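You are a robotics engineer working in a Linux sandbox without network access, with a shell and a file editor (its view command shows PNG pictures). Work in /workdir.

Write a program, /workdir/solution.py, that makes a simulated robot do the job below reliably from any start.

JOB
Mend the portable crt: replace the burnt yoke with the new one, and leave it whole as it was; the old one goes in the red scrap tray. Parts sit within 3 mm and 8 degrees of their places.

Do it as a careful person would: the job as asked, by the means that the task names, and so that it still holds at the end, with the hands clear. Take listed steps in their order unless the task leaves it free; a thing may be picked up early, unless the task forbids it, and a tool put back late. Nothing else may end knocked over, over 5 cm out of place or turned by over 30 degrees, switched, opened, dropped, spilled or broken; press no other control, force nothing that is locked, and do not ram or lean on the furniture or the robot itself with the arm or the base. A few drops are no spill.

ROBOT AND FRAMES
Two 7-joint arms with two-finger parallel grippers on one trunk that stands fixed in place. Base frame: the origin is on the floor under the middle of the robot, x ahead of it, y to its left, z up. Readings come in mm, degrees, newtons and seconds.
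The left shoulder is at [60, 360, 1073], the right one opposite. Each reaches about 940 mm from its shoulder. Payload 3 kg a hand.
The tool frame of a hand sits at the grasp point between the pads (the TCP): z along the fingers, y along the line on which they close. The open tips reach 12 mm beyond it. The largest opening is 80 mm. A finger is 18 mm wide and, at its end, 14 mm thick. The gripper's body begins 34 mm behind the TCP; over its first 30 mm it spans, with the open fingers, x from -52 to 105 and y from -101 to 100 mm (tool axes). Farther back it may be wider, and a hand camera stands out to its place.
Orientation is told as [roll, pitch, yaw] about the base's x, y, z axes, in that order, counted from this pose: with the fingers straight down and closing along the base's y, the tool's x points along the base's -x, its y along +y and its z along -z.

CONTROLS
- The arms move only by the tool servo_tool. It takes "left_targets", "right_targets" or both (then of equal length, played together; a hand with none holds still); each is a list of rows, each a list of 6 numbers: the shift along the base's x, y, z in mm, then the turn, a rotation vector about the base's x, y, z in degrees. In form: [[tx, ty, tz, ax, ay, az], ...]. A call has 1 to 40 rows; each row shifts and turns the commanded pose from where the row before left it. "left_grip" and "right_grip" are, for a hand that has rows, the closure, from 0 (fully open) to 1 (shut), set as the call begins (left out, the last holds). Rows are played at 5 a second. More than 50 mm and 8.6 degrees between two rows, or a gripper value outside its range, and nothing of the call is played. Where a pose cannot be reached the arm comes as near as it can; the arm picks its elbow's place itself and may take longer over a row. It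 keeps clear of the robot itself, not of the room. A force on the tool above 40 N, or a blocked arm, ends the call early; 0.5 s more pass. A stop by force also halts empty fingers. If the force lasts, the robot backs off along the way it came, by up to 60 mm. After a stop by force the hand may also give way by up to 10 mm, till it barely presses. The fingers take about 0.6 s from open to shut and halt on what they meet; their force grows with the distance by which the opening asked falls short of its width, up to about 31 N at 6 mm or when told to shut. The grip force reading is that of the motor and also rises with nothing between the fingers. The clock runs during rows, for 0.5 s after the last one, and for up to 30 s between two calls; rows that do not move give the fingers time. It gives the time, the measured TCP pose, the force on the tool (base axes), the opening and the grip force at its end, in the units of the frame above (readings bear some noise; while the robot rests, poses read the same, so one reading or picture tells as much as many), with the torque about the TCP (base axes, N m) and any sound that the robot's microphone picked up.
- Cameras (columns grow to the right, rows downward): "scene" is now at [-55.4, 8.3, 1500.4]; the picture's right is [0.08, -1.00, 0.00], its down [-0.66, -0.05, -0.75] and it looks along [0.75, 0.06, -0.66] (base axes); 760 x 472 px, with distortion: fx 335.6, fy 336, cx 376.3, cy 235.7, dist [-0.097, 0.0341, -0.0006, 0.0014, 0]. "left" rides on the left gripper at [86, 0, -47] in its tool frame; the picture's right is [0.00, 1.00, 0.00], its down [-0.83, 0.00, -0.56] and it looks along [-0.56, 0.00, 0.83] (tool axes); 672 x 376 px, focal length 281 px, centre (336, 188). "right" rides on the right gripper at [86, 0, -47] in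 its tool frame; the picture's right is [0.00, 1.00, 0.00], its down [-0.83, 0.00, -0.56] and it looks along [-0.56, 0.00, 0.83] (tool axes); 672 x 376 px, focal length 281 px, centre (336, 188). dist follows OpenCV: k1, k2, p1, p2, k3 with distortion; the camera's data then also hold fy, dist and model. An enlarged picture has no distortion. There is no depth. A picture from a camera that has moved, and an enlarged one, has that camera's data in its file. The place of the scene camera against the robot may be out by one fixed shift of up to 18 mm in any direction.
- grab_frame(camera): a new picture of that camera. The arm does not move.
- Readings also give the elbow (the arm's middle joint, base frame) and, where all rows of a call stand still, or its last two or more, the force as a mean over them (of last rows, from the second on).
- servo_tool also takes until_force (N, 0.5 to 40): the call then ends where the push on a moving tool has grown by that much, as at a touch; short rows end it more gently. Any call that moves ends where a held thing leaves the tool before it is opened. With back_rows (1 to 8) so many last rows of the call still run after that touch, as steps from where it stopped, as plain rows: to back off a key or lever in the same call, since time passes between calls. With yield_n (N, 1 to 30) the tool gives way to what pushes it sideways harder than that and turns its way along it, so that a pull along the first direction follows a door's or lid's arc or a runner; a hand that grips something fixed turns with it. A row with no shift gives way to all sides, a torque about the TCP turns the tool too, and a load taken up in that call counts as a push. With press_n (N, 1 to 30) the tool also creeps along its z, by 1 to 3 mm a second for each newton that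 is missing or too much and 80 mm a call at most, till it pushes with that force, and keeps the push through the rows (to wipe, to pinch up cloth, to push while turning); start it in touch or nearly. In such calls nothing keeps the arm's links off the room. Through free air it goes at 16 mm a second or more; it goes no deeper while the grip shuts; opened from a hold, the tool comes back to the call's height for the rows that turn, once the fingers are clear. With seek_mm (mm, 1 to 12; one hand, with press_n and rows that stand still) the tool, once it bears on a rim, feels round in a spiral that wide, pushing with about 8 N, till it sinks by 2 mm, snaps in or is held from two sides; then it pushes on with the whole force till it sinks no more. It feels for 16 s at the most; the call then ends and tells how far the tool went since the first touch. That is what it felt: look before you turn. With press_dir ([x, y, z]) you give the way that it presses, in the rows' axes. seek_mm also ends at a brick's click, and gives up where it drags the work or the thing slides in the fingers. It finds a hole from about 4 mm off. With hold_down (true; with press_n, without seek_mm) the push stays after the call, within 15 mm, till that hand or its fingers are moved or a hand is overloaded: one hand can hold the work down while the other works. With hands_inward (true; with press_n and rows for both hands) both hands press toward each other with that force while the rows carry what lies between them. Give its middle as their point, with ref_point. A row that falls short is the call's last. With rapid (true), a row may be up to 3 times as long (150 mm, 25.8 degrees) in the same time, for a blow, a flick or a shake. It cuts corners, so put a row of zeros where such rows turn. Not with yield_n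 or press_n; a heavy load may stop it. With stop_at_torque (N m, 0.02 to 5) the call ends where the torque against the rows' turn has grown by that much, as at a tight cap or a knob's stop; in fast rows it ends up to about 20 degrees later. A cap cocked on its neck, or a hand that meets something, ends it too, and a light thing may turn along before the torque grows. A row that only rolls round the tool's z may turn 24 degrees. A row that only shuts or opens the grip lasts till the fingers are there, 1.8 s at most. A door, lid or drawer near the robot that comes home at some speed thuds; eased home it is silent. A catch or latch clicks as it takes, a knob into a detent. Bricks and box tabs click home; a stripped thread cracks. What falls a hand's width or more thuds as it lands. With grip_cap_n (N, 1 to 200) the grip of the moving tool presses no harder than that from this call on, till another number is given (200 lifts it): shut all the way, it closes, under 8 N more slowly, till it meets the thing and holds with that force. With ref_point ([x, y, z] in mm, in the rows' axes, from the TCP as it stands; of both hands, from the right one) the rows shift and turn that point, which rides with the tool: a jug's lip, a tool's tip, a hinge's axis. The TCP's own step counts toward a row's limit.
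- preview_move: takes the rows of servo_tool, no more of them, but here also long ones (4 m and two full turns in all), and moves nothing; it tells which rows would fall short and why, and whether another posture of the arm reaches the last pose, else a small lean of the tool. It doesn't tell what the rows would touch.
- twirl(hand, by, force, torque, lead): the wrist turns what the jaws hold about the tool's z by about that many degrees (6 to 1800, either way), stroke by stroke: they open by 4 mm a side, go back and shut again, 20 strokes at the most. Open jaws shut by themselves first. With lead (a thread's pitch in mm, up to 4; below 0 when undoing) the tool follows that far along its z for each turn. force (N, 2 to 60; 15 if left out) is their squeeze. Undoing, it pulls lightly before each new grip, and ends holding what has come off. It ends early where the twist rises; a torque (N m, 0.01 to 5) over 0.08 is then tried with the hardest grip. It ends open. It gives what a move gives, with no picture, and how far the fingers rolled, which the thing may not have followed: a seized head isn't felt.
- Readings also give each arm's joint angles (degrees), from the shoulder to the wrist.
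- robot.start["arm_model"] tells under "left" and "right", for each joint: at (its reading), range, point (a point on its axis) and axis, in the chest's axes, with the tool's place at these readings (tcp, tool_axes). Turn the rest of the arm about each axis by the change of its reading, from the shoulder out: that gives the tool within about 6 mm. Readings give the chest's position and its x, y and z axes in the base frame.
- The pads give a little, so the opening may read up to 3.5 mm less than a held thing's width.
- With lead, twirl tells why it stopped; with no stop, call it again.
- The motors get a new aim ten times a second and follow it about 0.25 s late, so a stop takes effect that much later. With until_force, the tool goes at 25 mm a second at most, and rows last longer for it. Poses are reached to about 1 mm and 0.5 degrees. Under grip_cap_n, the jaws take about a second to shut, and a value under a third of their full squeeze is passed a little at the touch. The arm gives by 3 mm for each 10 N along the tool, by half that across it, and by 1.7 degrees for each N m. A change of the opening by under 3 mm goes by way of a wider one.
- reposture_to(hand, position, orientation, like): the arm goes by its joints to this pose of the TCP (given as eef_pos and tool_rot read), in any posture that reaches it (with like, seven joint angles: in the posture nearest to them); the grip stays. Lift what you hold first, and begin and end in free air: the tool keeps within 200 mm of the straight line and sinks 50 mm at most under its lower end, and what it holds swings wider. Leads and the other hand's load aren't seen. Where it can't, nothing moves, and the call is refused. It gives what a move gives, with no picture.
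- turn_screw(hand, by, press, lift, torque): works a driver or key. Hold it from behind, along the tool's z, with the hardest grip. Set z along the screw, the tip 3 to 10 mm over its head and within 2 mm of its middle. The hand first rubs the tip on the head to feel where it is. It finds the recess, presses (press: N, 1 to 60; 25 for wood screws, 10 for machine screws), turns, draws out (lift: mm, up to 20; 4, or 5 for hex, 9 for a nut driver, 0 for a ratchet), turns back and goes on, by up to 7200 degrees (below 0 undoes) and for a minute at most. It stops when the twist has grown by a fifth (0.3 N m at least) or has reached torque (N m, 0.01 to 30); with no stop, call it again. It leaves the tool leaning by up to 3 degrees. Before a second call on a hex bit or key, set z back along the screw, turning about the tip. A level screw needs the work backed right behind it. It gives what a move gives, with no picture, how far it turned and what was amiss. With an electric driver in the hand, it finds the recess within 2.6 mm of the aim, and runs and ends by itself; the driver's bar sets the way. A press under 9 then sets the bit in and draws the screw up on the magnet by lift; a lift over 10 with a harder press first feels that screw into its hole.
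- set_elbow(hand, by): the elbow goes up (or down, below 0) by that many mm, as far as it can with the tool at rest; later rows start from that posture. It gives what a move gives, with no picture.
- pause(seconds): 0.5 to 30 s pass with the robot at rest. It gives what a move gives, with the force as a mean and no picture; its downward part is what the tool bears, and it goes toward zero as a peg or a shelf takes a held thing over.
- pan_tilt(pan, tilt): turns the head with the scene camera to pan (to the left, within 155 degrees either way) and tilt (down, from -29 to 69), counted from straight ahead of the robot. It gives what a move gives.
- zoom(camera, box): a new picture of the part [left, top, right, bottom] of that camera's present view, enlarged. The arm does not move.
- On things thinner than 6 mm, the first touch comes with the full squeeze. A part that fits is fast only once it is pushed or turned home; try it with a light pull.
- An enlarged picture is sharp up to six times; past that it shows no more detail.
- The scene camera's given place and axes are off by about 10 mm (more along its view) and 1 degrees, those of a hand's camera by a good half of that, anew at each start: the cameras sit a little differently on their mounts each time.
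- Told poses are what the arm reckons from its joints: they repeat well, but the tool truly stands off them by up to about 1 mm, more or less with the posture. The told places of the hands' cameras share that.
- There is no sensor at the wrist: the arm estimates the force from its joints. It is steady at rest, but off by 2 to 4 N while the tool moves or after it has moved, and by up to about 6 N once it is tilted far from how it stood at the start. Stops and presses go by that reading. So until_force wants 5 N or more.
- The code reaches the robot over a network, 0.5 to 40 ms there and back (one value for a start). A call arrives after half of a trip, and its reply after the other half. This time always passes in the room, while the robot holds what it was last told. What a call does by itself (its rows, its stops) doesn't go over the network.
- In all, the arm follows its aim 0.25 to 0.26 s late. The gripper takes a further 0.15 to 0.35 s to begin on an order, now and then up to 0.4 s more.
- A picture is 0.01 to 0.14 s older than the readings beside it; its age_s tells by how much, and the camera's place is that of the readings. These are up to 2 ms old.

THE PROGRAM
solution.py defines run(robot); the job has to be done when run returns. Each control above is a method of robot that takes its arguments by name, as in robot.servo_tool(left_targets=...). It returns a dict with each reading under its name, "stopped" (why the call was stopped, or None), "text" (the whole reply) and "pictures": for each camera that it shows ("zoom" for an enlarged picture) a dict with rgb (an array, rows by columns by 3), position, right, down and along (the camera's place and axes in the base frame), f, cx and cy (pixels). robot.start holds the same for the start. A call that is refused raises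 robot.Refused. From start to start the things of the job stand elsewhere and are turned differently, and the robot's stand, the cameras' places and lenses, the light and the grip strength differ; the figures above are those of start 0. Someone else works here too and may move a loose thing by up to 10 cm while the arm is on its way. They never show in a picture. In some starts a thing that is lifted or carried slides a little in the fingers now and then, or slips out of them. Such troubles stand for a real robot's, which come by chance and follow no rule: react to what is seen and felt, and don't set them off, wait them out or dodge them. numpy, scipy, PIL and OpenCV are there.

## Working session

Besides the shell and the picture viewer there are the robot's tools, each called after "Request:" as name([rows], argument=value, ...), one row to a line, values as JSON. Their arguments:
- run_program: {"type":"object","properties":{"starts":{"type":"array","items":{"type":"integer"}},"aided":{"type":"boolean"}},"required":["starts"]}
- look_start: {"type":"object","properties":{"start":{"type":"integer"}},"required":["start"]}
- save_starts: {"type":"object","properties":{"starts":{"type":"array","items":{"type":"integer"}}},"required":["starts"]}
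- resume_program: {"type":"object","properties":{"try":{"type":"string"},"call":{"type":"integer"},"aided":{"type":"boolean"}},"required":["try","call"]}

Start 0 reads:
time: 0.0
left_eef_pos: [642.9, 134.3, 1185.8]
left_tool_rot: [0.0, 0.0, 0.0]
left_wrist_force: [0.0, 0.0, 0.0]
left_moment: [0.0, 0.0, 0.0]
left_finger_gap: 79.9
left_finger_force: 0.0
left_joint angles: [16.0, 11.8, 5.8, 86.3, -1.2, 81.9, 21.9]
left_elbow: [197.0, 311.9, 1365.0]
right_eef_pos: [427.7, -293.9, 1167.1]
right_tool_rot: [0.0, 0.0, 0.1]
right_wrist_force: [0.0, 0.0, 0.0]
right_moment: [0.0, 0.0, 0.0]
right_finger_gap: 79.9
right_finger_force: 0.1
right_joint angles: [4.7, -33.9, 4.4, 137.0, 2.5, 76.8, 7.7]
right_elbow: [-48.0, -363.0, 1380.9]
chest position: [-0.0, 0.0, 1073.0]
chest axes: [[1.0, 0.0, 0.0], [0.0, 1.0, 0.0], [0.0, 0.0, 1.0]]
head pan, tilt: [4.4, 41.4]
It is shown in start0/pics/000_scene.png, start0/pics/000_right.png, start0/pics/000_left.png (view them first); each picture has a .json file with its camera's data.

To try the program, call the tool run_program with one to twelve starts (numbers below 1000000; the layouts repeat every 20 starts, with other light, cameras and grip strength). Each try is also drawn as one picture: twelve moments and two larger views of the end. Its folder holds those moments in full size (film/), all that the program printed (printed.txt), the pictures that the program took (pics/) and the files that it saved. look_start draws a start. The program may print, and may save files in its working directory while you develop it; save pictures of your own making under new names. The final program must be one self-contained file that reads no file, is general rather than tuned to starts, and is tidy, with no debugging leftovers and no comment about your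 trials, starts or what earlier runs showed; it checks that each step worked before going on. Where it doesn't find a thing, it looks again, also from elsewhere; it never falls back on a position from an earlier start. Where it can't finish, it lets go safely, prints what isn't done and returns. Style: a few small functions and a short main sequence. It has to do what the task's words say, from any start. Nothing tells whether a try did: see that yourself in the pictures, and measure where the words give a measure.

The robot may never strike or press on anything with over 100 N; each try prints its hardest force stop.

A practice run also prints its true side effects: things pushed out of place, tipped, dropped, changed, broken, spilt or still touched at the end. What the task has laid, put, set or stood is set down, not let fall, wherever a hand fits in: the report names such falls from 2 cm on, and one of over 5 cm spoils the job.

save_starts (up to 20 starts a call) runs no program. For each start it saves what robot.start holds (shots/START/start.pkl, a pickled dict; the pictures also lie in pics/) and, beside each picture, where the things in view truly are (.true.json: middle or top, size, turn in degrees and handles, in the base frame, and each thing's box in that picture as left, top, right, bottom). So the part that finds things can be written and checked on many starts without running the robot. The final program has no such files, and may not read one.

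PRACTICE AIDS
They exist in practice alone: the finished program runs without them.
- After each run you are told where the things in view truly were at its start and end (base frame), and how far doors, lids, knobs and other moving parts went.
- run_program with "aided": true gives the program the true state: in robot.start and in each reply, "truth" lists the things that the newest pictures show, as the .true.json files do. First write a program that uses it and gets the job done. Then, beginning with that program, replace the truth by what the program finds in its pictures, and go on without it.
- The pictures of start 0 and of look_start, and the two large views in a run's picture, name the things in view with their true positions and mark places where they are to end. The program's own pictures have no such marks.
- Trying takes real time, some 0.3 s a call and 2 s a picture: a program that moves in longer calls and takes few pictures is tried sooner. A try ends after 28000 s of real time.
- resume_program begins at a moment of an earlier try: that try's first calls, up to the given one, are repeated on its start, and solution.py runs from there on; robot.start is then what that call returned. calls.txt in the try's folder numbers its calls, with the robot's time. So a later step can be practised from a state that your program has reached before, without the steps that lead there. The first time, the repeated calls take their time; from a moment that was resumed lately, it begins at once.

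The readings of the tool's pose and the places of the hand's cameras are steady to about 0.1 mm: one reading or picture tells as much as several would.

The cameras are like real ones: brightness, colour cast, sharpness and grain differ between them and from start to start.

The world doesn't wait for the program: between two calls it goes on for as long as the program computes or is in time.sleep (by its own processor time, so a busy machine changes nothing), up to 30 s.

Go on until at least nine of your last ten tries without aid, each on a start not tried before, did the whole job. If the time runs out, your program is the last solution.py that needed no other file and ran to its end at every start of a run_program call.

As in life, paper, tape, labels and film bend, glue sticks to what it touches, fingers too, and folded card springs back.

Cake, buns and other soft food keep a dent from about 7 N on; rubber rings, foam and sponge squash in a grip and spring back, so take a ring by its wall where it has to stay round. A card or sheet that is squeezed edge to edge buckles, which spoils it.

```bash
cd /workdir; ls -laR . | head -50; cat start0/pics/*.json; nproc; python3 -V
```

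```text
.:
total 16
drwxr-xr-x  4 agent agent 4096 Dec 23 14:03 .
drwxr-xr-x 22 root  root  4096 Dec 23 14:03 ..
drwxr-xr-x  2 agent agent 4096 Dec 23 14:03 pics
drwxr-xr-x  3 agent agent 4096 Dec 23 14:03 start0

./pics:
total 8
drwxr-xr-x 2 agent agent 4096 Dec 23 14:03 .
drwxr-xr-x 4 agent agent 4096 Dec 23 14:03 ..

./start0:
total 12
drwxr-xr-x 3 agent agent 4096 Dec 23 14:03 .
drwxr-xr-x 4 agent agent 4096 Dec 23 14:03 ..
drwxr-xr-x 2 agent agent 4096 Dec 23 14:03 pics

./start0/pics:
total 1128
drwxr-xr-x 2 agent agent   4096 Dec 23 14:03 .
drwxr-xr-x 3 agent agent   4096 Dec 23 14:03 ..
-rw-r--r-- 1 agent agent    190 Jan  1  1970 000_left.json
-rw-r--r-- 1 agent agent 313767 Jan  1  1970 000_left.png
-rw-r--r-- 1 agent agent    194 Jan  1  1970 000_right.json
-rw-r--r-- 1 agent agent 371438 Jan  1  1970 000_right.png
-rw-r--r-- 1 agent agent    271 Jan  1  1970 000_scene.json
-rw-r--r-- 1 agent agent 442557 Jan  1  1970 000_scene.png
{"position": [557.0, 134.4, 1233.5], "right": [0.0016, 1.0, 0.0], "down": [0.8266, -0.0014, 0.5627], "along": [0.5627, -0.001, -0.8266], "f": 280.7, "cx": 336.0, "cy": 188.0, "age_s": 0.018}{"position": [342.4, -293.6, 1213.7], "right": [0.0004, 1.0, 0.0004], "down": [0.8262, -0.0006, 0.5634], "along": [0.5634, 0.0001, -0.8262], "f": 280.7, "cx": 336.0, "cy": 188.0, "age_s": 0.029}{"position": [-55.4, 8.3, 1500.4], "right": [0.0759, -0.9971, 0.0], "down": [-0.6588, -0.0501, -0.7506], "along": [0.7485, 0.057, -0.6607], "f": 335.6, "cx": 376.3, "cy": 235.7, "fy": 336.0, "dist": [-0.097, 0.0341, -0.0006, 0.0014, 0], "model": "radial", "age_s": 0.018}2
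Python 3.13.15
```

View /workdir/start0/pics/000_scene.png

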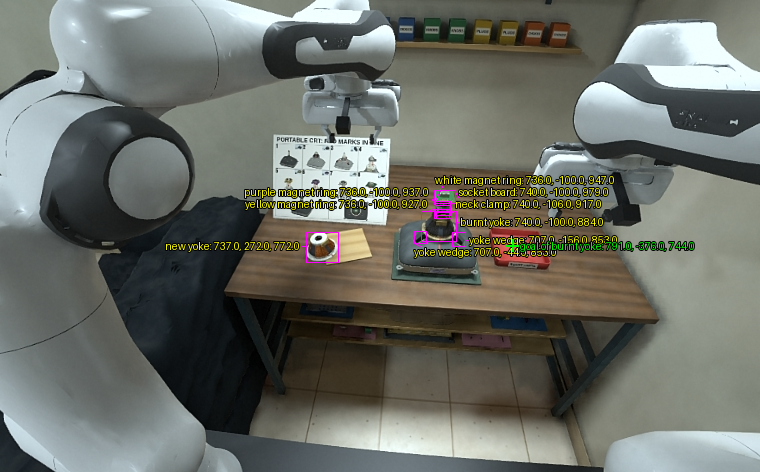

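View /workdir/start0/pics/000_right.png

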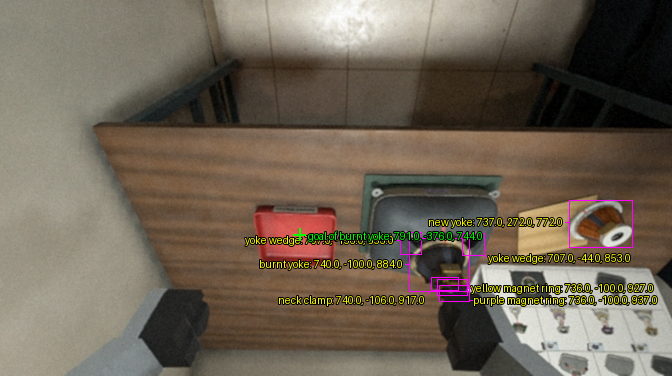

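View /workdir/start0/pics/000_left.png

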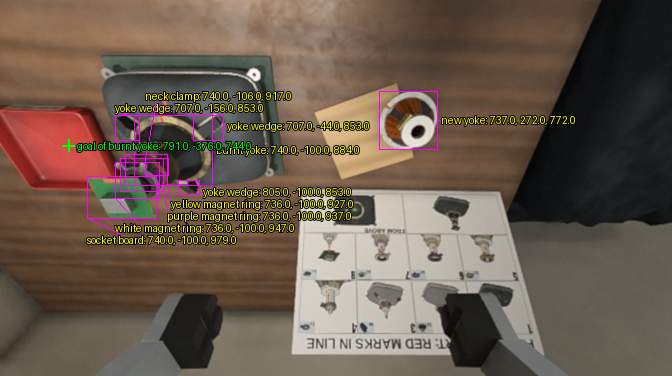

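Request:
save_starts(starts=[0,1,2,3,4,5,6,7,8,9,10,11,12,13,14,15,16,17,18,19])

```text
shots/0: start.pkl, pics/000_scene.true.json, pics/000_right.true.json, pics/000_left.true.json
shots/1: start.pkl, pics/000_scene.true.json, pics/000_right.true.json, pics/000_left.true.json
shots/2: start.pkl, pics/000_scene.true.json, pics/000_right.true.json, pics/000_left.true.json
shots/3: start.pkl, pics/000_scene.true.json, pics/000_right.true.json, pics/000_left.true.json
shots/4: start.pkl, pics/000_scene.true.json, pics/000_right.true.json, pics/000_left.true.json
shots/5: start.pkl, pics/000_scene.true.json, pics/000_right.true.json, pics/000_left.true.json
shots/6: start.pkl, pics/000_scene.true.json, pics/000_right.true.json, pics/000_left.true.json
shots/7: start.pkl, pics/000_scene.true.json, pics/000_right.true.json, pics/000_left.true.json
shots/8: start.pkl, pics/000_scene.true.json, pics/000_right.true.json, pics/000_left.true.json
shots/9: start.pkl, pics/000_scene.true.json, pics/000_right.true.json, pics/000_left.true.json
shots/10: start.pkl, pics/000_scene.true.json, pics/000_right.true.json, pics/000_left.true.json
shots/11: start.pkl, pics/000_scene.true.json, pics/000_right.true.json, pics/000_left.true.json
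shots/12: start.pkl, pics/000_scene.true.json, pics/000_right.true.json, pics/000_left.true.json
shots/13: start.pkl, pics/000_scene.true.json, pics/000_right.true.json, pics/000_left.true.json
shots/14: start.pkl, pics/000_scene.true.json, pics/000_right.true.json, pics/000_left.true.json
shots/15: start.pkl, pics/000_scene.true.json, pics/000_right.true.json, pics/000_left.true.json
shots/16: start.pkl, pics/000_scene.true.json, pics/000_right.true.json, pics/000_left.true.json
shots/17: start.pkl, pics/000_scene.true.json, pics/000_right.true.json, pics/000_left.true.json
shots/18: start.pkl, pics/000_scene.true.json, pics/000_right.true.json, pics/000_left.true.json
shots/19: start.pkl, pics/000_scene.true.json, pics/000_right.true.json, pics/000_left.true.json
```

```bash
cd /workdir; ls shots/0 shots/0/pics; cat shots/0/pics/000_left.true.json; echo; python3 -c "
import pickle
d=pickle.load(open('shots/0/start.pkl','rb'))
for k,v in d.items():
    if k!='pictures': print(k,':',v)
print({k:{a:(b if a!='rgb' else b.shape) for a,b in v.items()} for k,v in d['pictures'].items()})
"
```

```text
shots/0:
pics
start.pkl

shots/0/pics:
000_left.json
000_left.png
000_left.true.json
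000_right.json
000_right.png
000_right.true.json
000_scene.json
000_scene.png
000_scene.true.json
{"time_s": 0.0, "things": [{"name": "new yoke", "centre": [737.0, 272.0, 772.0], "size": [106.0, 106.0, 54.0], "yaw": -34.0, "tilt": 6, "foot_top_z": [738.0, 807.0], "box": [379, 91, 437, 149]}, {"name": "yoke wedge", "centre": [707.0, -156.0, 853.0], "size": [37.0, 14.0, 22.0], "yaw": -120.0, "tilt": 18, "foot_top_z": [837.0, 869.0], "box": [115, 115, 139, 140]}, {"name": "yoke wedge", "centre": [805.0, -100.0, 853.0], "size": [37.0, 14.0, 22.0], "yaw": 0.0, "tilt": 18, "foot_top_z": [837.0, 869.0], "box": [178, 180, 199, 194]}, {"name": "yoke wedge", "centre": [707.0, -44.0, 853.0], "size": [37.0, 14.0, 22.0], "yaw": 120.0, "tilt": 18, "foot_top_z": [837.0, 869.0], "box": [193, 115, 223, 140]}, {"name": "yellow magnet ring", "centre": [736.0, -100.0, 927.0], "size": [42.0, 50.0, 10.0], "yaw": -90.0, "tilt": 0, "foot_top_z": [922.0, 932.0], "box": [125, 154, 167, 185]}, {"name": "purple magnet ring", "centre": [736.0, -100.0, 937.0], "size": [42.0, 50.0, 10.0], "yaw": -90.0, "tilt": 0, "foot_top_z": [932.0, 942.0], "box": [120, 158, 163, 191]}, {"name": "white magnet ring", "centre": [736.0, -100.0, 947.0], "size": [42.0, 50.0, 10.0], "yaw": -90.0, "tilt": 0, "foot_top_z": [942.0, 952.0], "box": [115, 162, 159, 198]}, {"name": "neck clamp", "centre": [740.0, -106.0, 917.0], "size": [44.0, 33.0, 10.0], "yaw": -90.0, "tilt": 0, "foot_top_z": [912.0, 922.0], "box": [145, 158, 168, 175]}, {"name": "socket board", "centre": [740.0, -100.0, 979.0], "size": [54.0, 54.0, 29.0], "yaw": -90.0, "tilt": 0, "foot_top_z": [964.0, 993.0], "box": [87, 176, 156, 218]}, {"name": "burnt yoke", "centre": [740.0, -100.0, 884.0], "size": [106.0, 106.0, 54.0], "yaw": -90.0, "tilt": 0, "foot_top_z":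 [857.0, 912.0], "box": [134, 115, 212, 185]}, {"name": "scrap", "top": [791.0, -376.0, 744.0], "size": [164.0, 154.0], "yaw": -92.0}]}
stopped : None
text : time: 0.0
left_eef_pos: [642.9, 134.3, 1185.8]
left_tool_rot: [0.0, 0.0, 0.0]
left_wrist_force: [0.0, 0.0, 0.0]
left_moment: [0.0, 0.0, 0.0]
left_finger_gap: 79.9
left_finger_force: 0.0
left_joint angles: [16.0, 11.8, 5.8, 86.3, -1.2, 81.9, 21.9]
left_elbow: [197.0, 311.9, 1365.0]
right_eef_pos: [427.7, -293.9, 1167.1]
right_tool_rot: [0.0, 0.0, 0.1]
right_wrist_force: [0.0, 0.0, 0.0]
right_moment: [0.0, 0.0, 0.0]
right_finger_gap: 79.9
right_finger_force: 0.1
right_joint angles: [4.7, -33.9, 4.4, 137.0, 2.5, 76.8, 7.7]
right_elbow: [-48.0, -363.0, 1380.9]
chest position: [-0.0, 0.0, 1073.0]
chest axes: [[1.0, 0.0, 0.0], [0.0, 1.0, 0.0], [0.0, 0.0, 1.0]]
head pan, tilt: [4.4, 41.4]
time : 0.0
left_eef_pos : [642.9, 134.3, 1185.8]
left_tool_rot : [0.0, 0.0, 0.0]
left_wrist_force : [0.0, 0.0, 0.0]
left_moment : [0.0, 0.0, 0.0]
left_finger_gap : 79.9
left_finger_force : 0.0
left_joint angles : [16.0, 11.8, 5.8, 86.3, -1.2, 81.9, 21.9]
left_elbow : [197.0, 311.9, 1365.0]
right_eef_pos : [427.7, -293.9, 1167.1]
right_tool_rot : [0.0, 0.0, 0.1]
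right_wrist_force : [0.0, 0.0, 0.0]
right_moment : [0.0, 0.0, 0.0]
right_finger_gap : 79.9
right_finger_force : 0.1
right_joint angles : [4.7, -33.9, 4.4, 137.0, 2.5, 76.8, 7.7]
right_elbow : [-48.0, -363.0, 1380.9]
chest position : [-0.0, 0.0, 1073.0]
chest axes : [[1.0, 0.0, 0.0], [0.0, 1.0, 0.0], [0.0, 0.0, 1.0]]
head pan, tilt : [4.4, 41.4]
arm_model : {'left': {'at': [16.05, 11.83, 5.83, 86.35, -1.2, 81.88, 21.92], 'range': [[-164.0, 164.0], [-99.0, 99.0], [-164.0, 164.0], [6.0, 174.0], [-164.0, 164.0], [-33.0, 179.0], [-209.0, 119.0]], 'point': [[60.0, 360.0, 0.0], [60.0, 360.0, 0.0], [122.3, 342.1, 309.3], [197.1, 311.8, 292.5], [561.2, 167.1, 319.9], [561.2, 167.1, 319.9], [642.9, 134.3, 212.9]], 'axis': [[0.0, 0.0, -1.0], [0.2765, 0.961, 0.0], [-0.197, 0.0567, -0.9788], [0.3706, 0.9286, -0.0208], [-0.9184, 0.3697, 0.1412], [0.3734, 0.9277, 0.0], [0.0, 0.0, 1.0]], 'slides': [False, False, False, False, False, False, False], 'tcp': [642.9, 134.2, 112.9], 'tool_axes': [[-1.0, 0.0001, 0.0], [0.0001, 1.0, 0.0], [0.0, 0.0, -1.0]]}, 'right': {'at': [4.7, -33.91, 4.4, 137.01, 2.51, 76.8, 7.71], 'range': [[-164.0, 164.0], [-99.0, 99.0], [-164.0, 164.0], [6.0, 174.0], [-164.0, 164.0], [-33.0, 179.0], [-209.0, 119.0]], 'point': [[60.0, -360.0, 0.0], [60.0, -360.0, 0.0], [-115.7, -374.4, 262.2], [-48.2, -362.5, 308.1], [340.4, -305.8, 301.0], [340.4, -305.8, 301.0], [427.6, -293.9, 194.0]], 'axis': [[0.0, 0.0, 1.0], [-0.0819, 0.9966, 0.0], [-0.5561, -0.0457, 0.8299], [-0.145, 0.9885, -0.0428], [0.9648, 0.1317, -0.2277], [-0.1353, 0.9908, -0.0001], [0.0007, 0.0, -1.0]], 'slides': [False, False, False, False, False, False, False], 'tcp': [427.7, -293.9, 94.0], 'tool_axes': [[-1.0, -0.001, -0.0007], [-0.001, 1.0, 0.0], [0.0007, 0.0, -1.0]]}}
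{'scene': {'position': array([ -55.4,    8.3, 1500.4]), 'right': array([ 0.0759, -0.9971,  0.    ]), 'down': array([-0.6588, -0.0501, -0.7506]), 'along': array([ 0.7485,  0.057 , -0.6607]), 'f': 335.6, 'cx': 376.3, 'cy': 235.7, 'fy': 336.0, 'dist': array([-0.097 ,  0.0341, -0.0006,  0.0014,  0.    ]), 'model': 'radial', 'age_s': 0.018, 'rgb': (472, 760, 3)}, 'right': {'position': array([ 342.4, -293.6, 1213.7]), 'right': array([4.e-04, 1.e+00, 4.e-04]), 'down': array([ 8.262e-01, -6.000e-04,  5.634e-01]), 'along': array([ 5.634e-01,  1.000e-04, -8.262e-01]), 'f': 280.7, 'cx': 336.0, 'cy': 188.0, 'age_s': 0.029, 'rgb': (376, 672, 3)}, 'left': {'position': array([ 557. ,  134.4, 1233.5]), 'right': array([0.0016, 1.    , 0.    ]), 'down': array([ 0.8266, -0.0014,  0.5627]), 'along': array([ 0.5627, -0.001 , -0.8266]), 'f': 280.7, 'cx': 336.0, 'cy': 188.0, 'age_s': 0.018, 'rgb': (376, 672, 3)}}
```

```bash
cd /workdir; mkdir -p tmp; python3 -c "
from PIL import Image
for k in range(2):
  W=Image.new('RGB',(3*600,4*300))
  for i in range(10):
    im=Image.open(f'shots/{i+10*k}/pics/000_scene.png').crop((80,80,680,380))
    W.paste(im,((i%3)*600,(i//3)*300))
  W.save(f'tmp/all{k}.png')
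"
```

```text
(no output)
```

View /workdir/tmp/all0.png

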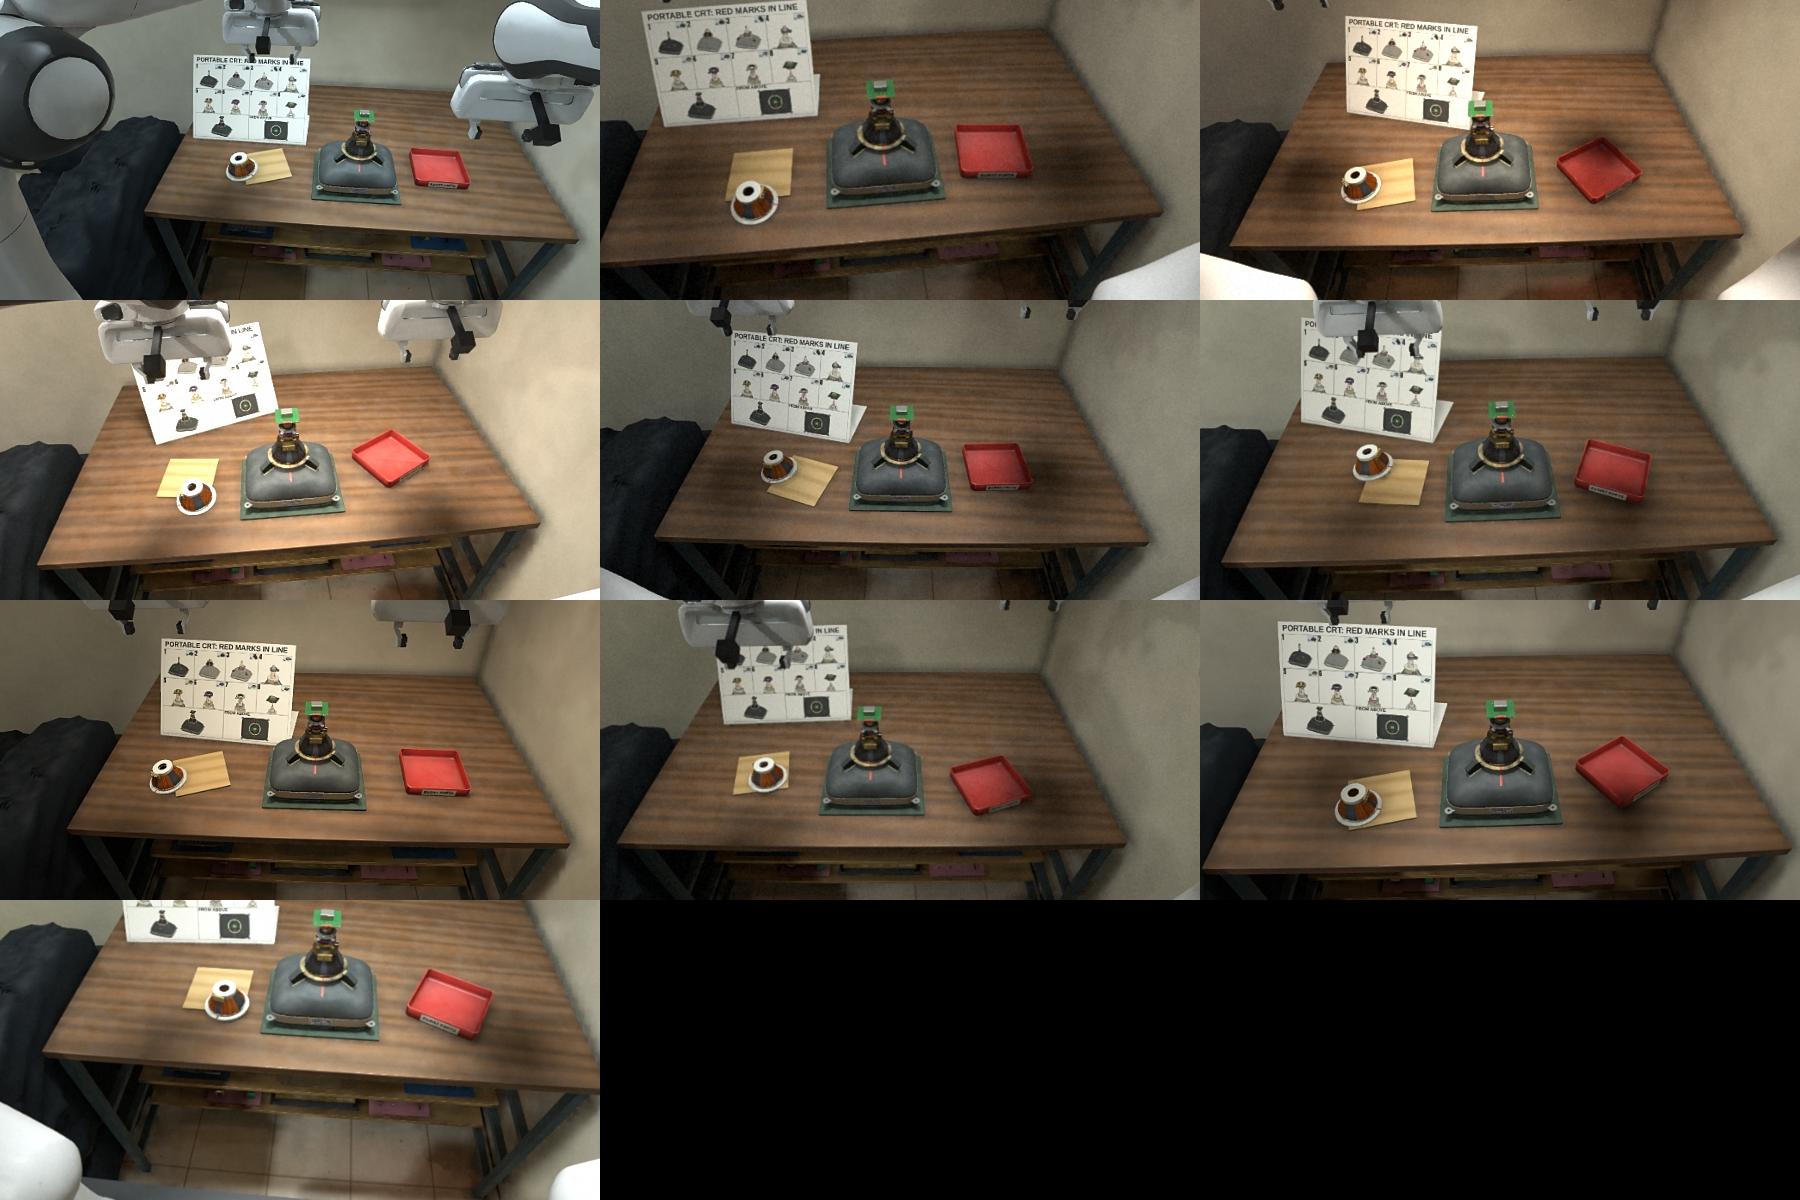

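View /workdir/tmp/all1.png

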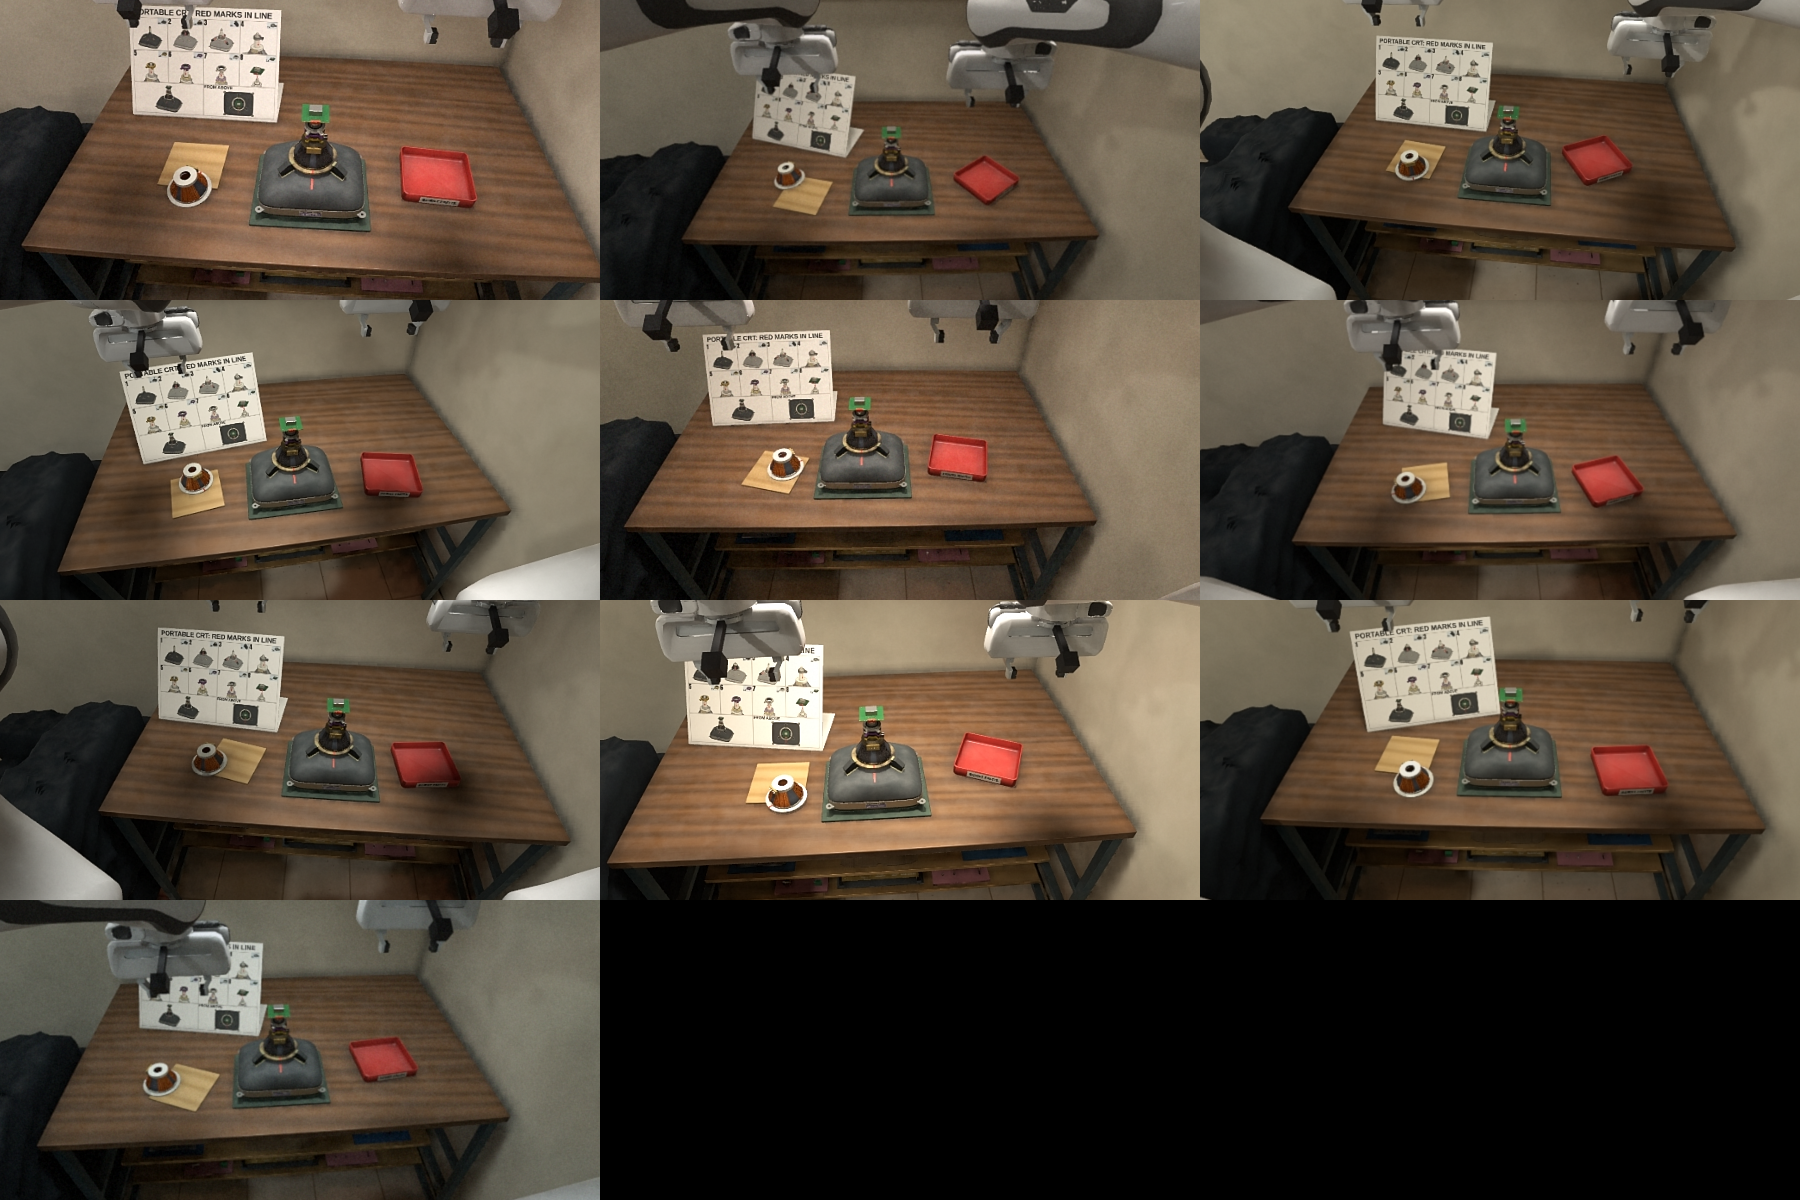

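```bash
cd /workdir; python3 -c "
import json,pickle
for i in range(20):
  T={}
  for c in ['scene','left','right']:
    for t in json.load(open(f'shots/{i}/pics/000_{c}.true.json'))['things']:
      T.setdefault(t['name'],t)
  d=pickle.load(open(f'shots/{i}/start.pkl','rb'))
  print(i,'L',d['left_eef_pos'],'R',d['right_eef_pos'],d['chest position'],d['head pan, tilt'],d['pictures']['scene']['f'],d['pictures']['left']['f'],d['pictures']['scene']['position'])
  s='   '
  for n in ['burnt yoke','new yoke','scrap','socket board','neck clamp','yellow magnet ring','purple magnet ring','white magnet ring']:
    t=T.get(n)
    if t: s+=f\"{n[:6]} {[int(a) for a in t.get('centre',t.get('top'))]} {t['yaw']:.0f} {t.get('tilt','')}|\"
  print(s, set(T)-{'burnt yoke','new yoke','scrap','socket board','neck clamp','yellow magnet ring','purple magnet ring','white magnet ring','yoke wedge'})
"
```

```text
0 L [642.9, 134.3, 1185.8] R [427.7, -293.9, 1167.1] [-0.0, 0.0, 1073.0] [4.4, 41.4] 335.6 280.7 [ -55.4    8.3 1500.4]
   burnt  [740, -100, 884] -90 0|new yo [737, 272, 772] -34 6|scrap [791, -376, 744] -92 |socket [740, -100, 979] -90 0|neck c [740, -106, 917] -90 0|yellow [736, -100, 927] -90 0|purple [736, -100, 937] -90 0|white  [736, -100, 947] -90 0| set()
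1 L [626.4, 263.1, 1185.0] R [575.8, -376.6, 1229.6] [0.1, 0.2, 1073.0] [-5.0, 46.9] 410.1 280.7 [ -62.    -9.  1490.3]
   burnt  [590, -50, 884] -90 0|new yo [506, 246, 771] -8 5|scrap [605, -322, 744] -96 |socket [590, -50, 979] -90 0|neck c [590, -56, 917] -90 0|yellow [586, -50, 927] -90 0|purple [586, -50, 937] -90 0|white  [586, -50, 947] -90 0| {'tube leaflet', 'yoke board'}
2 L [570.1, 368.2, 1222.4] R [622.8, -177.0, 1196.6] [0.2, -0.2, 1073.0] [-0.5, 47.8] 355.4 280.7 [-6.2900e+01 -9.0000e-01  1.4886e+03]
   burnt  [540, 50, 884] -90 0|new yo [508, 379, 773] -136 0|scrap [545, -256, 744] -61 |socket [540, 50, 979] -90 0|neck c [540, 44, 917] -90 0|yellow [536, 50, 927] -90 0|purple [536, 50, 937] -90 0|white  [536, 50, 947] -90 0| set()
3 L [515.4, 138.9, 1175.4] R [532.2, -309.7, 1176.9] [0.1, 0.0, 1072.9] [-4.9, 43.4] 361.4 280.7 [ -57.8   -9.2 1496.6]
   burnt  [640, -50, 884] -90 0|new yo [609, 205, 772] -157 6|scrap [704, -349, 744] -60 |socket [640, -50, 979] -90 0|neck c [640, -56, 917] -90 0|yellow [636, -50, 927] -90 0|purple [636, -50, 937] -90 0|white  [636, -50, 947] -90 0| {'portable tube'}
4 L [613.2, 312.5, 1175.7] R [624.2, -288.1, 1209.9] [-0.1, 0.1, 1072.9] [0.5, 45.1] 347.4 280.7 [-5.9400e+01  1.0000e+00  1.4934e+03]
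   burnt  [590, 0, 884] -90 0|new yo [617, 354, 772] -108 6|scrap [631, -273, 744] -88 |socket [590, 0, 979] -90 0|neck c [590, -6, 917] -90 0|yellow [586, 0, 927] -90 0|purple [586, 0, 937] -90 0|white  [586, 0, 947] -90 0| {'tube leaflet', 'yoke board'}
5 L [543.1, 151.8, 1154.5] R [555.4, -245.5, 1206.2] [0.2, -0.0, 1073.0] [-2.4, 44.7] 404.2 280.7 [ -59.    -4.4 1494.2]
   burnt  [590, -50, 884] -90 0|new yo [666, 283, 772] -13 6|scrap [613, -340, 744] -114 |socket [590, -50, 979] -90 0|neck c [590, -56, 917] -90 0|yellow [586, -50, 927] -90 0|purple [586, -50, 937] -90 0|white  [586, -50, 947] -90 0| {'yoke board', 'portable tube'}
6 L [530.8, 274.5, 1248.7] R [516.6, -177.3, 1235.0] [0.2, 0.0, 1073.2] [2.2, 40.5] 384.0 280.7 [ -54.3    4.3 1502.1]
   burnt  [690, 0, 884] -90 0|new yo [669, 410, 772] -119 5|scrap [717, -332, 744] -91 |socket [690, 0, 979] -90 0|neck c [690, -6, 917] -90 0|yellow [686, 0, 927] -90 0|purple [686, 0, 937] -90 0|white  [686, 0, 947] -90 0| set()
7 L [499.6, 223.9, 1193.1] R [630.9, -260.3, 1242.6] [-0.3, 0.0, 1073.0] [0.1, 43.5] 377.1 280.7 [-5.7500e+01  2.0000e-01  1.4964e+03]
   burnt  [640, 50, 884] -90 0|new yo [657, 343, 773] 148 0|scrap [625, -265, 744] -71 |socket [640, 50, 979] -90 0|neck c [640, 44, 917] -90 0|yellow [636, 50, 927] -90 0|purple [636, 50, 937] -90 0|white  [636, 50, 947] -90 0| set()
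8 L [646.1, 201.7, 1151.7] R [551.0, -238.8, 1216.6] [-0.0, 0.0, 1073.0] [-1.7, 45.6] 417.5 280.7 [ -60.1   -3.2 1492.5]
   burnt  [590, -50, 884] -90 0|new yo [539, 271, 773] -9 0|scrap [624, -351, 744] -58 |socket [590, -50, 979] -90 0|neck c [590, -56, 917] -90 0|yellow [586, -50, 927] -90 0|purple [586, -50, 937] -90 0|white  [586, -50, 947] -90 0| {'tube leaflet', 'yoke board', 'portable tube'}
9 L [547.5, 199.9, 1224.7] R [595.7, -308.2, 1226.0] [-0.0, -0.1, 1073.1] [4.1, 52.4] 414.4 280.7 [ -69.3    6.8 1480.7]
   burnt  [640, 0, 884] -90 0|new yo [612, 226, 773] -107 0|scrap [653, -307, 744] -116 |socket [640, 0, 979] -90 0|neck c [640, -6, 917] -90 0|yellow [636, 0, 927] -90 0|purple [636, 0, 937] -90 0|white  [636, 0, 947] -90 0| set()
10 L [578.9, 269.9, 1174.3] R [476.3, -197.2, 1220.9] [-0.0, 0.0, 1072.9] [1.6, 44.9] 408.0 280.7 [ -59.2    2.9 1493.8]
   burnt  [590, 0, 884] -90 0|new yo [570, 289, 772] 70 6|scrap [644, -304, 744] -95 |socket [590, 0, 979] -90 0|neck c [590, -6, 917] -90 0|yellow [586, 0, 927] -90 0|purple [586, 0, 937] -90 0|white  [586, 0, 947] -90 0| {'yoke board'}
11 L [540.9, 208.6, 1202.4] R [515.2, -209.7, 1182.7] [0.0, 0.1, 1073.0] [-0.3, 40.3] 314.5 280.7 [-5.3900e+01 -6.0000e-01  1.5025e+03]
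   burnt  [690, 0, 884] -90 0|new yo [744, 358, 771] 64 5|scrap [725, -327, 744] -53 |socket [690, 0, 979] -90 0|neck c [690, -6, 917] -90 0|yellow [686, 0, 927] -90 0|purple [686, 0, 937] -90 0|white  [686, 0, 947] -90 0| set()
12 L [565.0, 270.9, 1250.8] R [613.7, -259.7, 1140.9] [0.1, -0.0, 1073.0] [5.9, 43.4] 339.1 280.7 [ -57.9   11.  1496.5]
   burnt  [640, 50, 884] -90 0|new yo [630, 348, 773] -70 0|scrap [721, -229, 744] -64 |socket [640, 50, 979] -90 0|neck c [640, 44, 917] -90 0|yellow [636, 50, 927] -90 0|purple [636, 50, 937] -90 0|white  [636, 50, 947] -90 0| {'red scrap tray'}
13 L [607.5, 180.4, 1146.4] R [528.1, -284.1, 1236.4] [0.0, -0.0, 1073.0] [-8.3, 44.4] 307.7 280.7 [ -59.7  -15.1 1494.7]
   burnt  [590, -100, 884] -90 0|new yo [643, 190, 773] -56 0|scrap [574, -409, 744] -102 |socket [590, -100, 979] -90 0|neck c [590, -106, 917] -90 0|yellow [586, -100, 927] -90 0|purple [586, -100, 937] -90 0|white  [586, -100, 947] -90 0| {'tube leaflet', 'yoke board', 'portable tube'}
14 L [488.7, 294.5, 1241.1] R [496.7, -150.8, 1246.6] [0.2, -0.0, 1072.8] [-2.5, 42.5] 362.6 280.7 [ -56.4   -4.6 1498.3]
   burnt  [690, 50, 884] -90 0|new yo [700, 283, 773] 33 0|scrap [729, -234, 744] -102 |socket [690, 50, 979] -90 0|neck c [690, 44, 917] -90 0|yellow [686, 50, 927] -90 0|purple [686, 50, 937] -90 0|white  [686, 50, 947] -90 0| set()
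15 L [512.0, 167.5, 1201.2] R [491.8, -294.8, 1241.7] [-0.1, 0.0, 1073.0] [-1.4, 45.6] 314.5 280.7 [ -60.    -2.5 1492.6]
   burnt  [590, -50, 884] -90 0|new yo [569, 273, 773] -159 0|scrap [590, -344, 744] -74 |socket [590, -50, 979] -90 0|neck c [590, -56, 917] -90 0|yellow [586, -50, 927] -90 0|purple [586, -50, 937] -90 0|white  [586, -50, 947] -90 0| set()
16 L [576.8, 168.5, 1224.0] R [584.8, -308.2, 1155.7] [0.2, 0.1, 1072.8] [3.1, 45.0] 337.9 280.7 [ -59.4    5.6 1493.7]
   burnt  [590, -50, 884] -90 0|new yo [586, 312, 773] 82 0|scrap [622, -328, 744] -84 |socket [590, -50, 979] -90 0|neck c [590, -56, 917] -90 0|yellow [586, -50, 927] -90 0|purple [586, -50, 937] -90 0|white  [586, -50, 947] -90 0| {'red scrap tray', 'portable tube'}
17 L [497.6, 191.9, 1198.0] R [556.8, -298.1, 1151.0] [-0.1, -0.1, 1073.0] [-3.4, 41.8] 398.9 280.7 [ -55.7   -6.4 1499.7]
   burnt  [690, 0, 884] -90 0|new yo [667, 230, 773] -138 0|scrap [765, -322, 744] -113 |socket [690, 0, 979] -90 0|neck c [690, -6, 917] -90 0|yellow [686, 0, 927] -90 0|purple [686, 0, 937] -90 0|white  [686, 0, 947] -90 0| set()
18 L [537.6, 255.2, 1223.8] R [581.0, -260.2, 1224.5] [-0.1, -0.0, 1073.1] [2.0, 42.7] 383.9 280.7 [ -56.7    3.7 1497.8]
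   burnt  [690, 0, 884] -90 0|new yo [623, 255, 771] 117 4|scrap [672, -319, 744] -86 |socket [690, 0, 979] -90 0|neck c [690, -6, 917] -90 0|yellow [686, 0, 927] -90 0|purple [686, 0, 937] -90 0|white  [686, 0, 947] -90 0| set()
19 L [514.8, 141.7, 1154.8] R [512.3, -275.5, 1232.0] [-0.1, -0.0, 1072.8] [-6.0, 41.5] 361.4 280.7 [ -55.9  -11.4 1500.2]
   burnt  [690, -50, 884] -90 0|new yo [688, 292, 773] 161 0|scrap [736, -372, 744] -84 |socket [690, -50, 979] -90 0|neck c [690, -56, 917] -90 0|yellow [686, -50, 927] -90 0|purple [686, -50, 937] -90 0|white  [686, -50, 947] -90 0| {'yoke board', 'portable tube'}
```

```bash
cd /workdir; python3 -c "
import json,pickle
for i in range(20):
  T={}
  for c in ['scene','left','right']:
    for t in json.load(open(f'shots/{i}/pics/000_{c}.true.json'))['things']:
      T.setdefault(t['name'],t)
  for n in ['tube leaflet', 'yoke board', 'portable tube','red scrap tray']:
    if n in T: print(i,T[n])
"
```

```text
1 {'name': 'tube leaflet', 'centre': [890.0, 321.0, 873.0], 'size': [420.0, 193.0, 265.0], 'yaw': -90.0, 'tilt': 0, 'foot_top_z': [740.0, 1005.0], 'box': [119, 80, 301, 207]}
1 {'name': 'yoke board', 'centre': [599.0, 244.0, 743.0], 'size': [150.0, 150.0, 6.0], 'yaw': -89.0, 'tilt': 0, 'foot_top_z': [740.0, 746.0], 'box': [205, 228, 273, 283]}
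3 {'name': 'portable tube', 'centre': [640.0, -50.0, 862.0], 'size': [243.0, 192.0, 229.0], 'yaw': -90.0, 'tilt': 0, 'foot_top_z': [748.0, 977.0], 'box': [324, 204, 420, 289]}
4 {'name': 'tube leaflet', 'centre': [874.0, 344.0, 873.0], 'size': [420.0, 193.0, 265.0], 'yaw': -103.0, 'tilt': 0, 'foot_top_z': [740.0, 1005.0], 'box': [210, 107, 347, 224]}
4 {'name': 'yoke board', 'centre': [585.0, 275.0, 743.0], 'size': [150.0, 150.0, 6.0], 'yaw': -108.0, 'tilt': 0, 'foot_top_z': [740.0, 746.0], 'box': [246, 235, 319, 287]}
5 {'name': 'yoke board', 'centre': [614.0, 216.0, 743.0], 'size': [150.0, 150.0, 6.0], 'yaw': -96.0, 'tilt': 0, 'foot_top_z': [740.0, 746.0], 'box': [239, 239, 310, 287]}
5 {'name': 'portable tube', 'centre': [590.0, -50.0, 862.0], 'size': [243.0, 192.0, 229.0], 'yaw': -90.0, 'tilt': 0, 'foot_top_z': [748.0, 977.0], 'box': [330, 199, 436, 292]}
8 {'name': 'tube leaflet', 'centre': [861.0, 307.0, 873.0], 'size': [420.0, 193.0, 265.0], 'yaw': -99.0, 'tilt': 0, 'foot_top_z': [740.0, 1005.0], 'box': [156, 98, 328, 229]}
8 {'name': 'yoke board', 'centre': [567.0, 225.0, 743.0], 'size': [150.0, 150.0, 6.0], 'yaw': -78.0, 'tilt': 0, 'foot_top_z': [740.0, 746.0], 'box': [228, 249, 297, 312]}
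8 {'name': 'portable tube', 'centre': [590.0, -50.0, 862.0], 'size': [243.0, 192.0, 229.0], 'yaw': -90.0, 'tilt': 0, 'foot_top_z': [748.0, 977.0], 'box': [324, 199, 437, 296]}
10 {'name': 'yoke board', 'centre': [655.0, 297.0, 743.0], 'size': [150.0, 150.0, 6.0], 'yaw': -91.0, 'tilt': 0, 'foot_top_z': [740.0, 746.0], 'box': [237, 222, 309, 269]}
12 {'name': 'red scrap tray', 'centre': [721.0, -229.0, 756.0], 'size': [170.0, 160.0, 32.0], 'yaw': -64.0, 'tilt': 0, 'foot_top_z': [740.0, 772.0], 'box': [442, 215, 513, 266]}
13 {'name': 'tube leaflet', 'centre': [869.0, 178.0, 873.0], 'size': [420.0, 193.0, 265.0], 'yaw': -83.0, 'tilt': 0, 'foot_top_z': [740.0, 1005.0], 'box': [199, 132, 347, 244]}
13 {'name': 'yoke board', 'centre': [600.0, 187.0, 743.0], 'size': [150.0, 150.0, 6.0], 'yaw': -81.0, 'tilt': 0, 'foot_top_z': [740.0, 746.0], 'box': [250, 249, 305, 300]}
13 {'name': 'portable tube', 'centre': [590.0, -100.0, 862.0], 'size': [243.0, 192.0, 229.0], 'yaw': -90.0, 'tilt': 0, 'foot_top_z': [748.0, 977.0], 'box': [329, 211, 419, 289]}
16 {'name': 'portable tube', 'centre': [590.0, -50.0, 862.0], 'size': [243.0, 192.0, 229.0], 'yaw': -90.0, 'tilt': 0, 'foot_top_z': [748.0, 977.0], 'box': [367, 192, 456, 273]}
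16 {'name': 'red scrap tray', 'centre': [622.0, -328.0, 756.0], 'size': [170.0, 160.0, 32.0], 'yaw': -84.0, 'tilt': 0, 'foot_top_z': [740.0, 772.0], 'box': [470, 222, 541, 268]}
19 {'name': 'yoke board', 'centre': [673.0, 223.0, 743.0], 'size': [150.0, 150.0, 6.0], 'yaw': -112.0, 'tilt': 0, 'foot_top_z': [740.0, 746.0], 'box': [228, 243, 300, 292]}
19 {'name': 'portable tube', 'centre': [690.0, -50.0, 862.0], 'size': [243.0, 192.0, 229.0], 'yaw': -90.0, 'tilt': 0, 'foot_top_z': [748.0, 977.0], 'box': [316, 198, 406, 279]}
```

```bash
cd /workdir; cat > lib0.py <<'EOF'
import numpy as np, cv2, pickle
from scipy.spatial.transform import Rotation as Rot
R0 = np.diag([-1.0, 1.0, -1.0])
def rpy(r,p,y): return Rot.from_euler('xyz',[r,p,y],degrees=True)
class Arm:
    def __init__(s, robot, side):
        s.r=robot; s.side=side; s.take(robot.start); s.cp=s.p.copy(); s.cr=s.rot
    def take(s,o):
        s.o=o
        s.p=np.array(o[s.side+'_eef_pos']); s.rot=rpy(*o[s.side+'_tool_rot']); s.gap=o[s.side+'_finger_gap']; s.f=np.array(o[s.side+'_wrist_force'])
        return o
    def show(s,tag=''):
        o=s.o
        print(tag,s.side,o['time'],s.p,o[s.side+'_tool_rot'],'gap',s.gap,'gf',o[s.side+'_finger_force'],'F',s.f,'M',o[s.side+'_moment'],o['stopped'], [l for l in o['text'].split('\n') if 'sound' in l or 'hear' in l])
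    def rows(s,rows,grip=None,**kw):
        kw[s.side+'_targets']=[list(map(float,r)) for r in rows]
        if grip is not None: kw[s.side+'_grip']=float(grip)
        return s.take(s.r.servo_tool(**kw))
    def go(s,p,rot=None,step=40,astep=8,grip=None,tail=0,**kw):
        rot=s.cr if rot is None else rot
        d=np.array(p,float)-s.cp; a=(rot*s.cr.inv()).as_rotvec(degrees=True)
        n=int(max(1,np.ceil(np.linalg.norm(d)/step),np.ceil(np.linalg.norm(a)/astep)))
        rows=[np.r_[d,a]/n]*n+[np.zeros(6)]*tail
        while rows:
            o=s.rows(rows[:40],grip,**kw); rows=rows[40:]
            if o['stopped']: 
                s.cp=s.p.copy(); s.cr=s.rot; return o
        s.cp=np.array(p,float); s.cr=rot
        return o
    def grip(s,gap,n=4,**kw):
        return s.rows([np.zeros(6)]*n,1-gap/80,**kw)
def proj(c,P):
    P=np.atleast_2d(P)-c['position']
    x=P@c['right']/(P@c['along']); y=P@c['down']/(P@c['along'])
    if 'dist' in c:
        k1,k2,p1,p2,k3=c['dist']; r2=x*x+y*y; g=1+k1*r2+k2*r2**2+k3*r2**3
        x,y=x*g+2*p1*x*y+p2*(r2+2*x*x), y*g+p1*(r2+2*y*y)+2*p2*x*y
    return np.c_[c['cx']+c['f']*x,c['cy']+c.get('fy',c['f'])*y]
def zoom_at(robot,cam,c,P,r):
    u,v=proj(c,P)[0]; h=r*c['f']/((np.array(P)-c['position'])@c['along'])
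    H,W=c['rgb'].shape[:2]
    b=[max(0,u-h),max(0,v-h),min(W,u+h),min(H,v+h)]
    return robot.zoom(camera=cam,box=[int(round(x)) for x in b])
def truth(o,name):
    T=o['truth']
    if isinstance(T,dict): T=T['things']
    return [t for t in T if t['name']==name]
EOF
cat lib0.py > solution.py; cat >> solution.py <<'EOF'
def run(robot):
    print(robot.start['truth'])
    L=Arm(robot,'left'); R=Arm(robot,'right')
    c=robot.start['pictures']['scene']
    C=np.array(truth(robot.start,'burnt yoke')[0]['centre']); N=np.array(truth(robot.start,'new yoke')[0]['centre'])
    o=robot.zoom(camera='scene',box=[115,75,305,210]); print(o['text']); print({a:(b if a!='rgb' else b.shape) for a,b in o['pictures']['zoom'].items()})
    zoom_at(robot,'scene',c,C+[0,0,30],110)
    zoom_at(robot,'scene',c,N,80)
    o=L.go([760,320,1040],rpy(0,-20,0)); print(o['text'], o.keys(), o['pictures'].keys())
    c=robot.grab_frame(camera='left')['pictures']['left']
    for b in ([100,0,340,190],[330,0,570,190],[100,180,340,376],[330,180,570,376]): robot.zoom(camera='left',box=b)
    L.go([600,320,1100],rpy(0,0,0))
    L.go(N+[0,0,130]); c=robot.grab_frame(camera='left')['pictures']['left']; zoom_at(robot,'left',c,N,70)
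    L.go([500,350,1150])
    R.go([C[0],C[1],1100]); 
    for yaw in (0,-90,90):
        R.go([C[0],C[1],1100],rpy(0,0,0)); R.go([C[0],C[1],1100],rpy(0,0,yaw)); 
        R.go(C+rpy(0,0,yaw).apply([-70,0,130]),rpy(0,-25,yaw)); R.show()
        c=robot.grab_frame(camera='right')['pictures']['right']; zoom_at(robot,'right',c,C+[0,0,50],65); zoom_at(robot,'right',c,C+[0,0,0],90)
        R.go(R.cp+[0,0,80])
EOF
```

```text
(no output)
```

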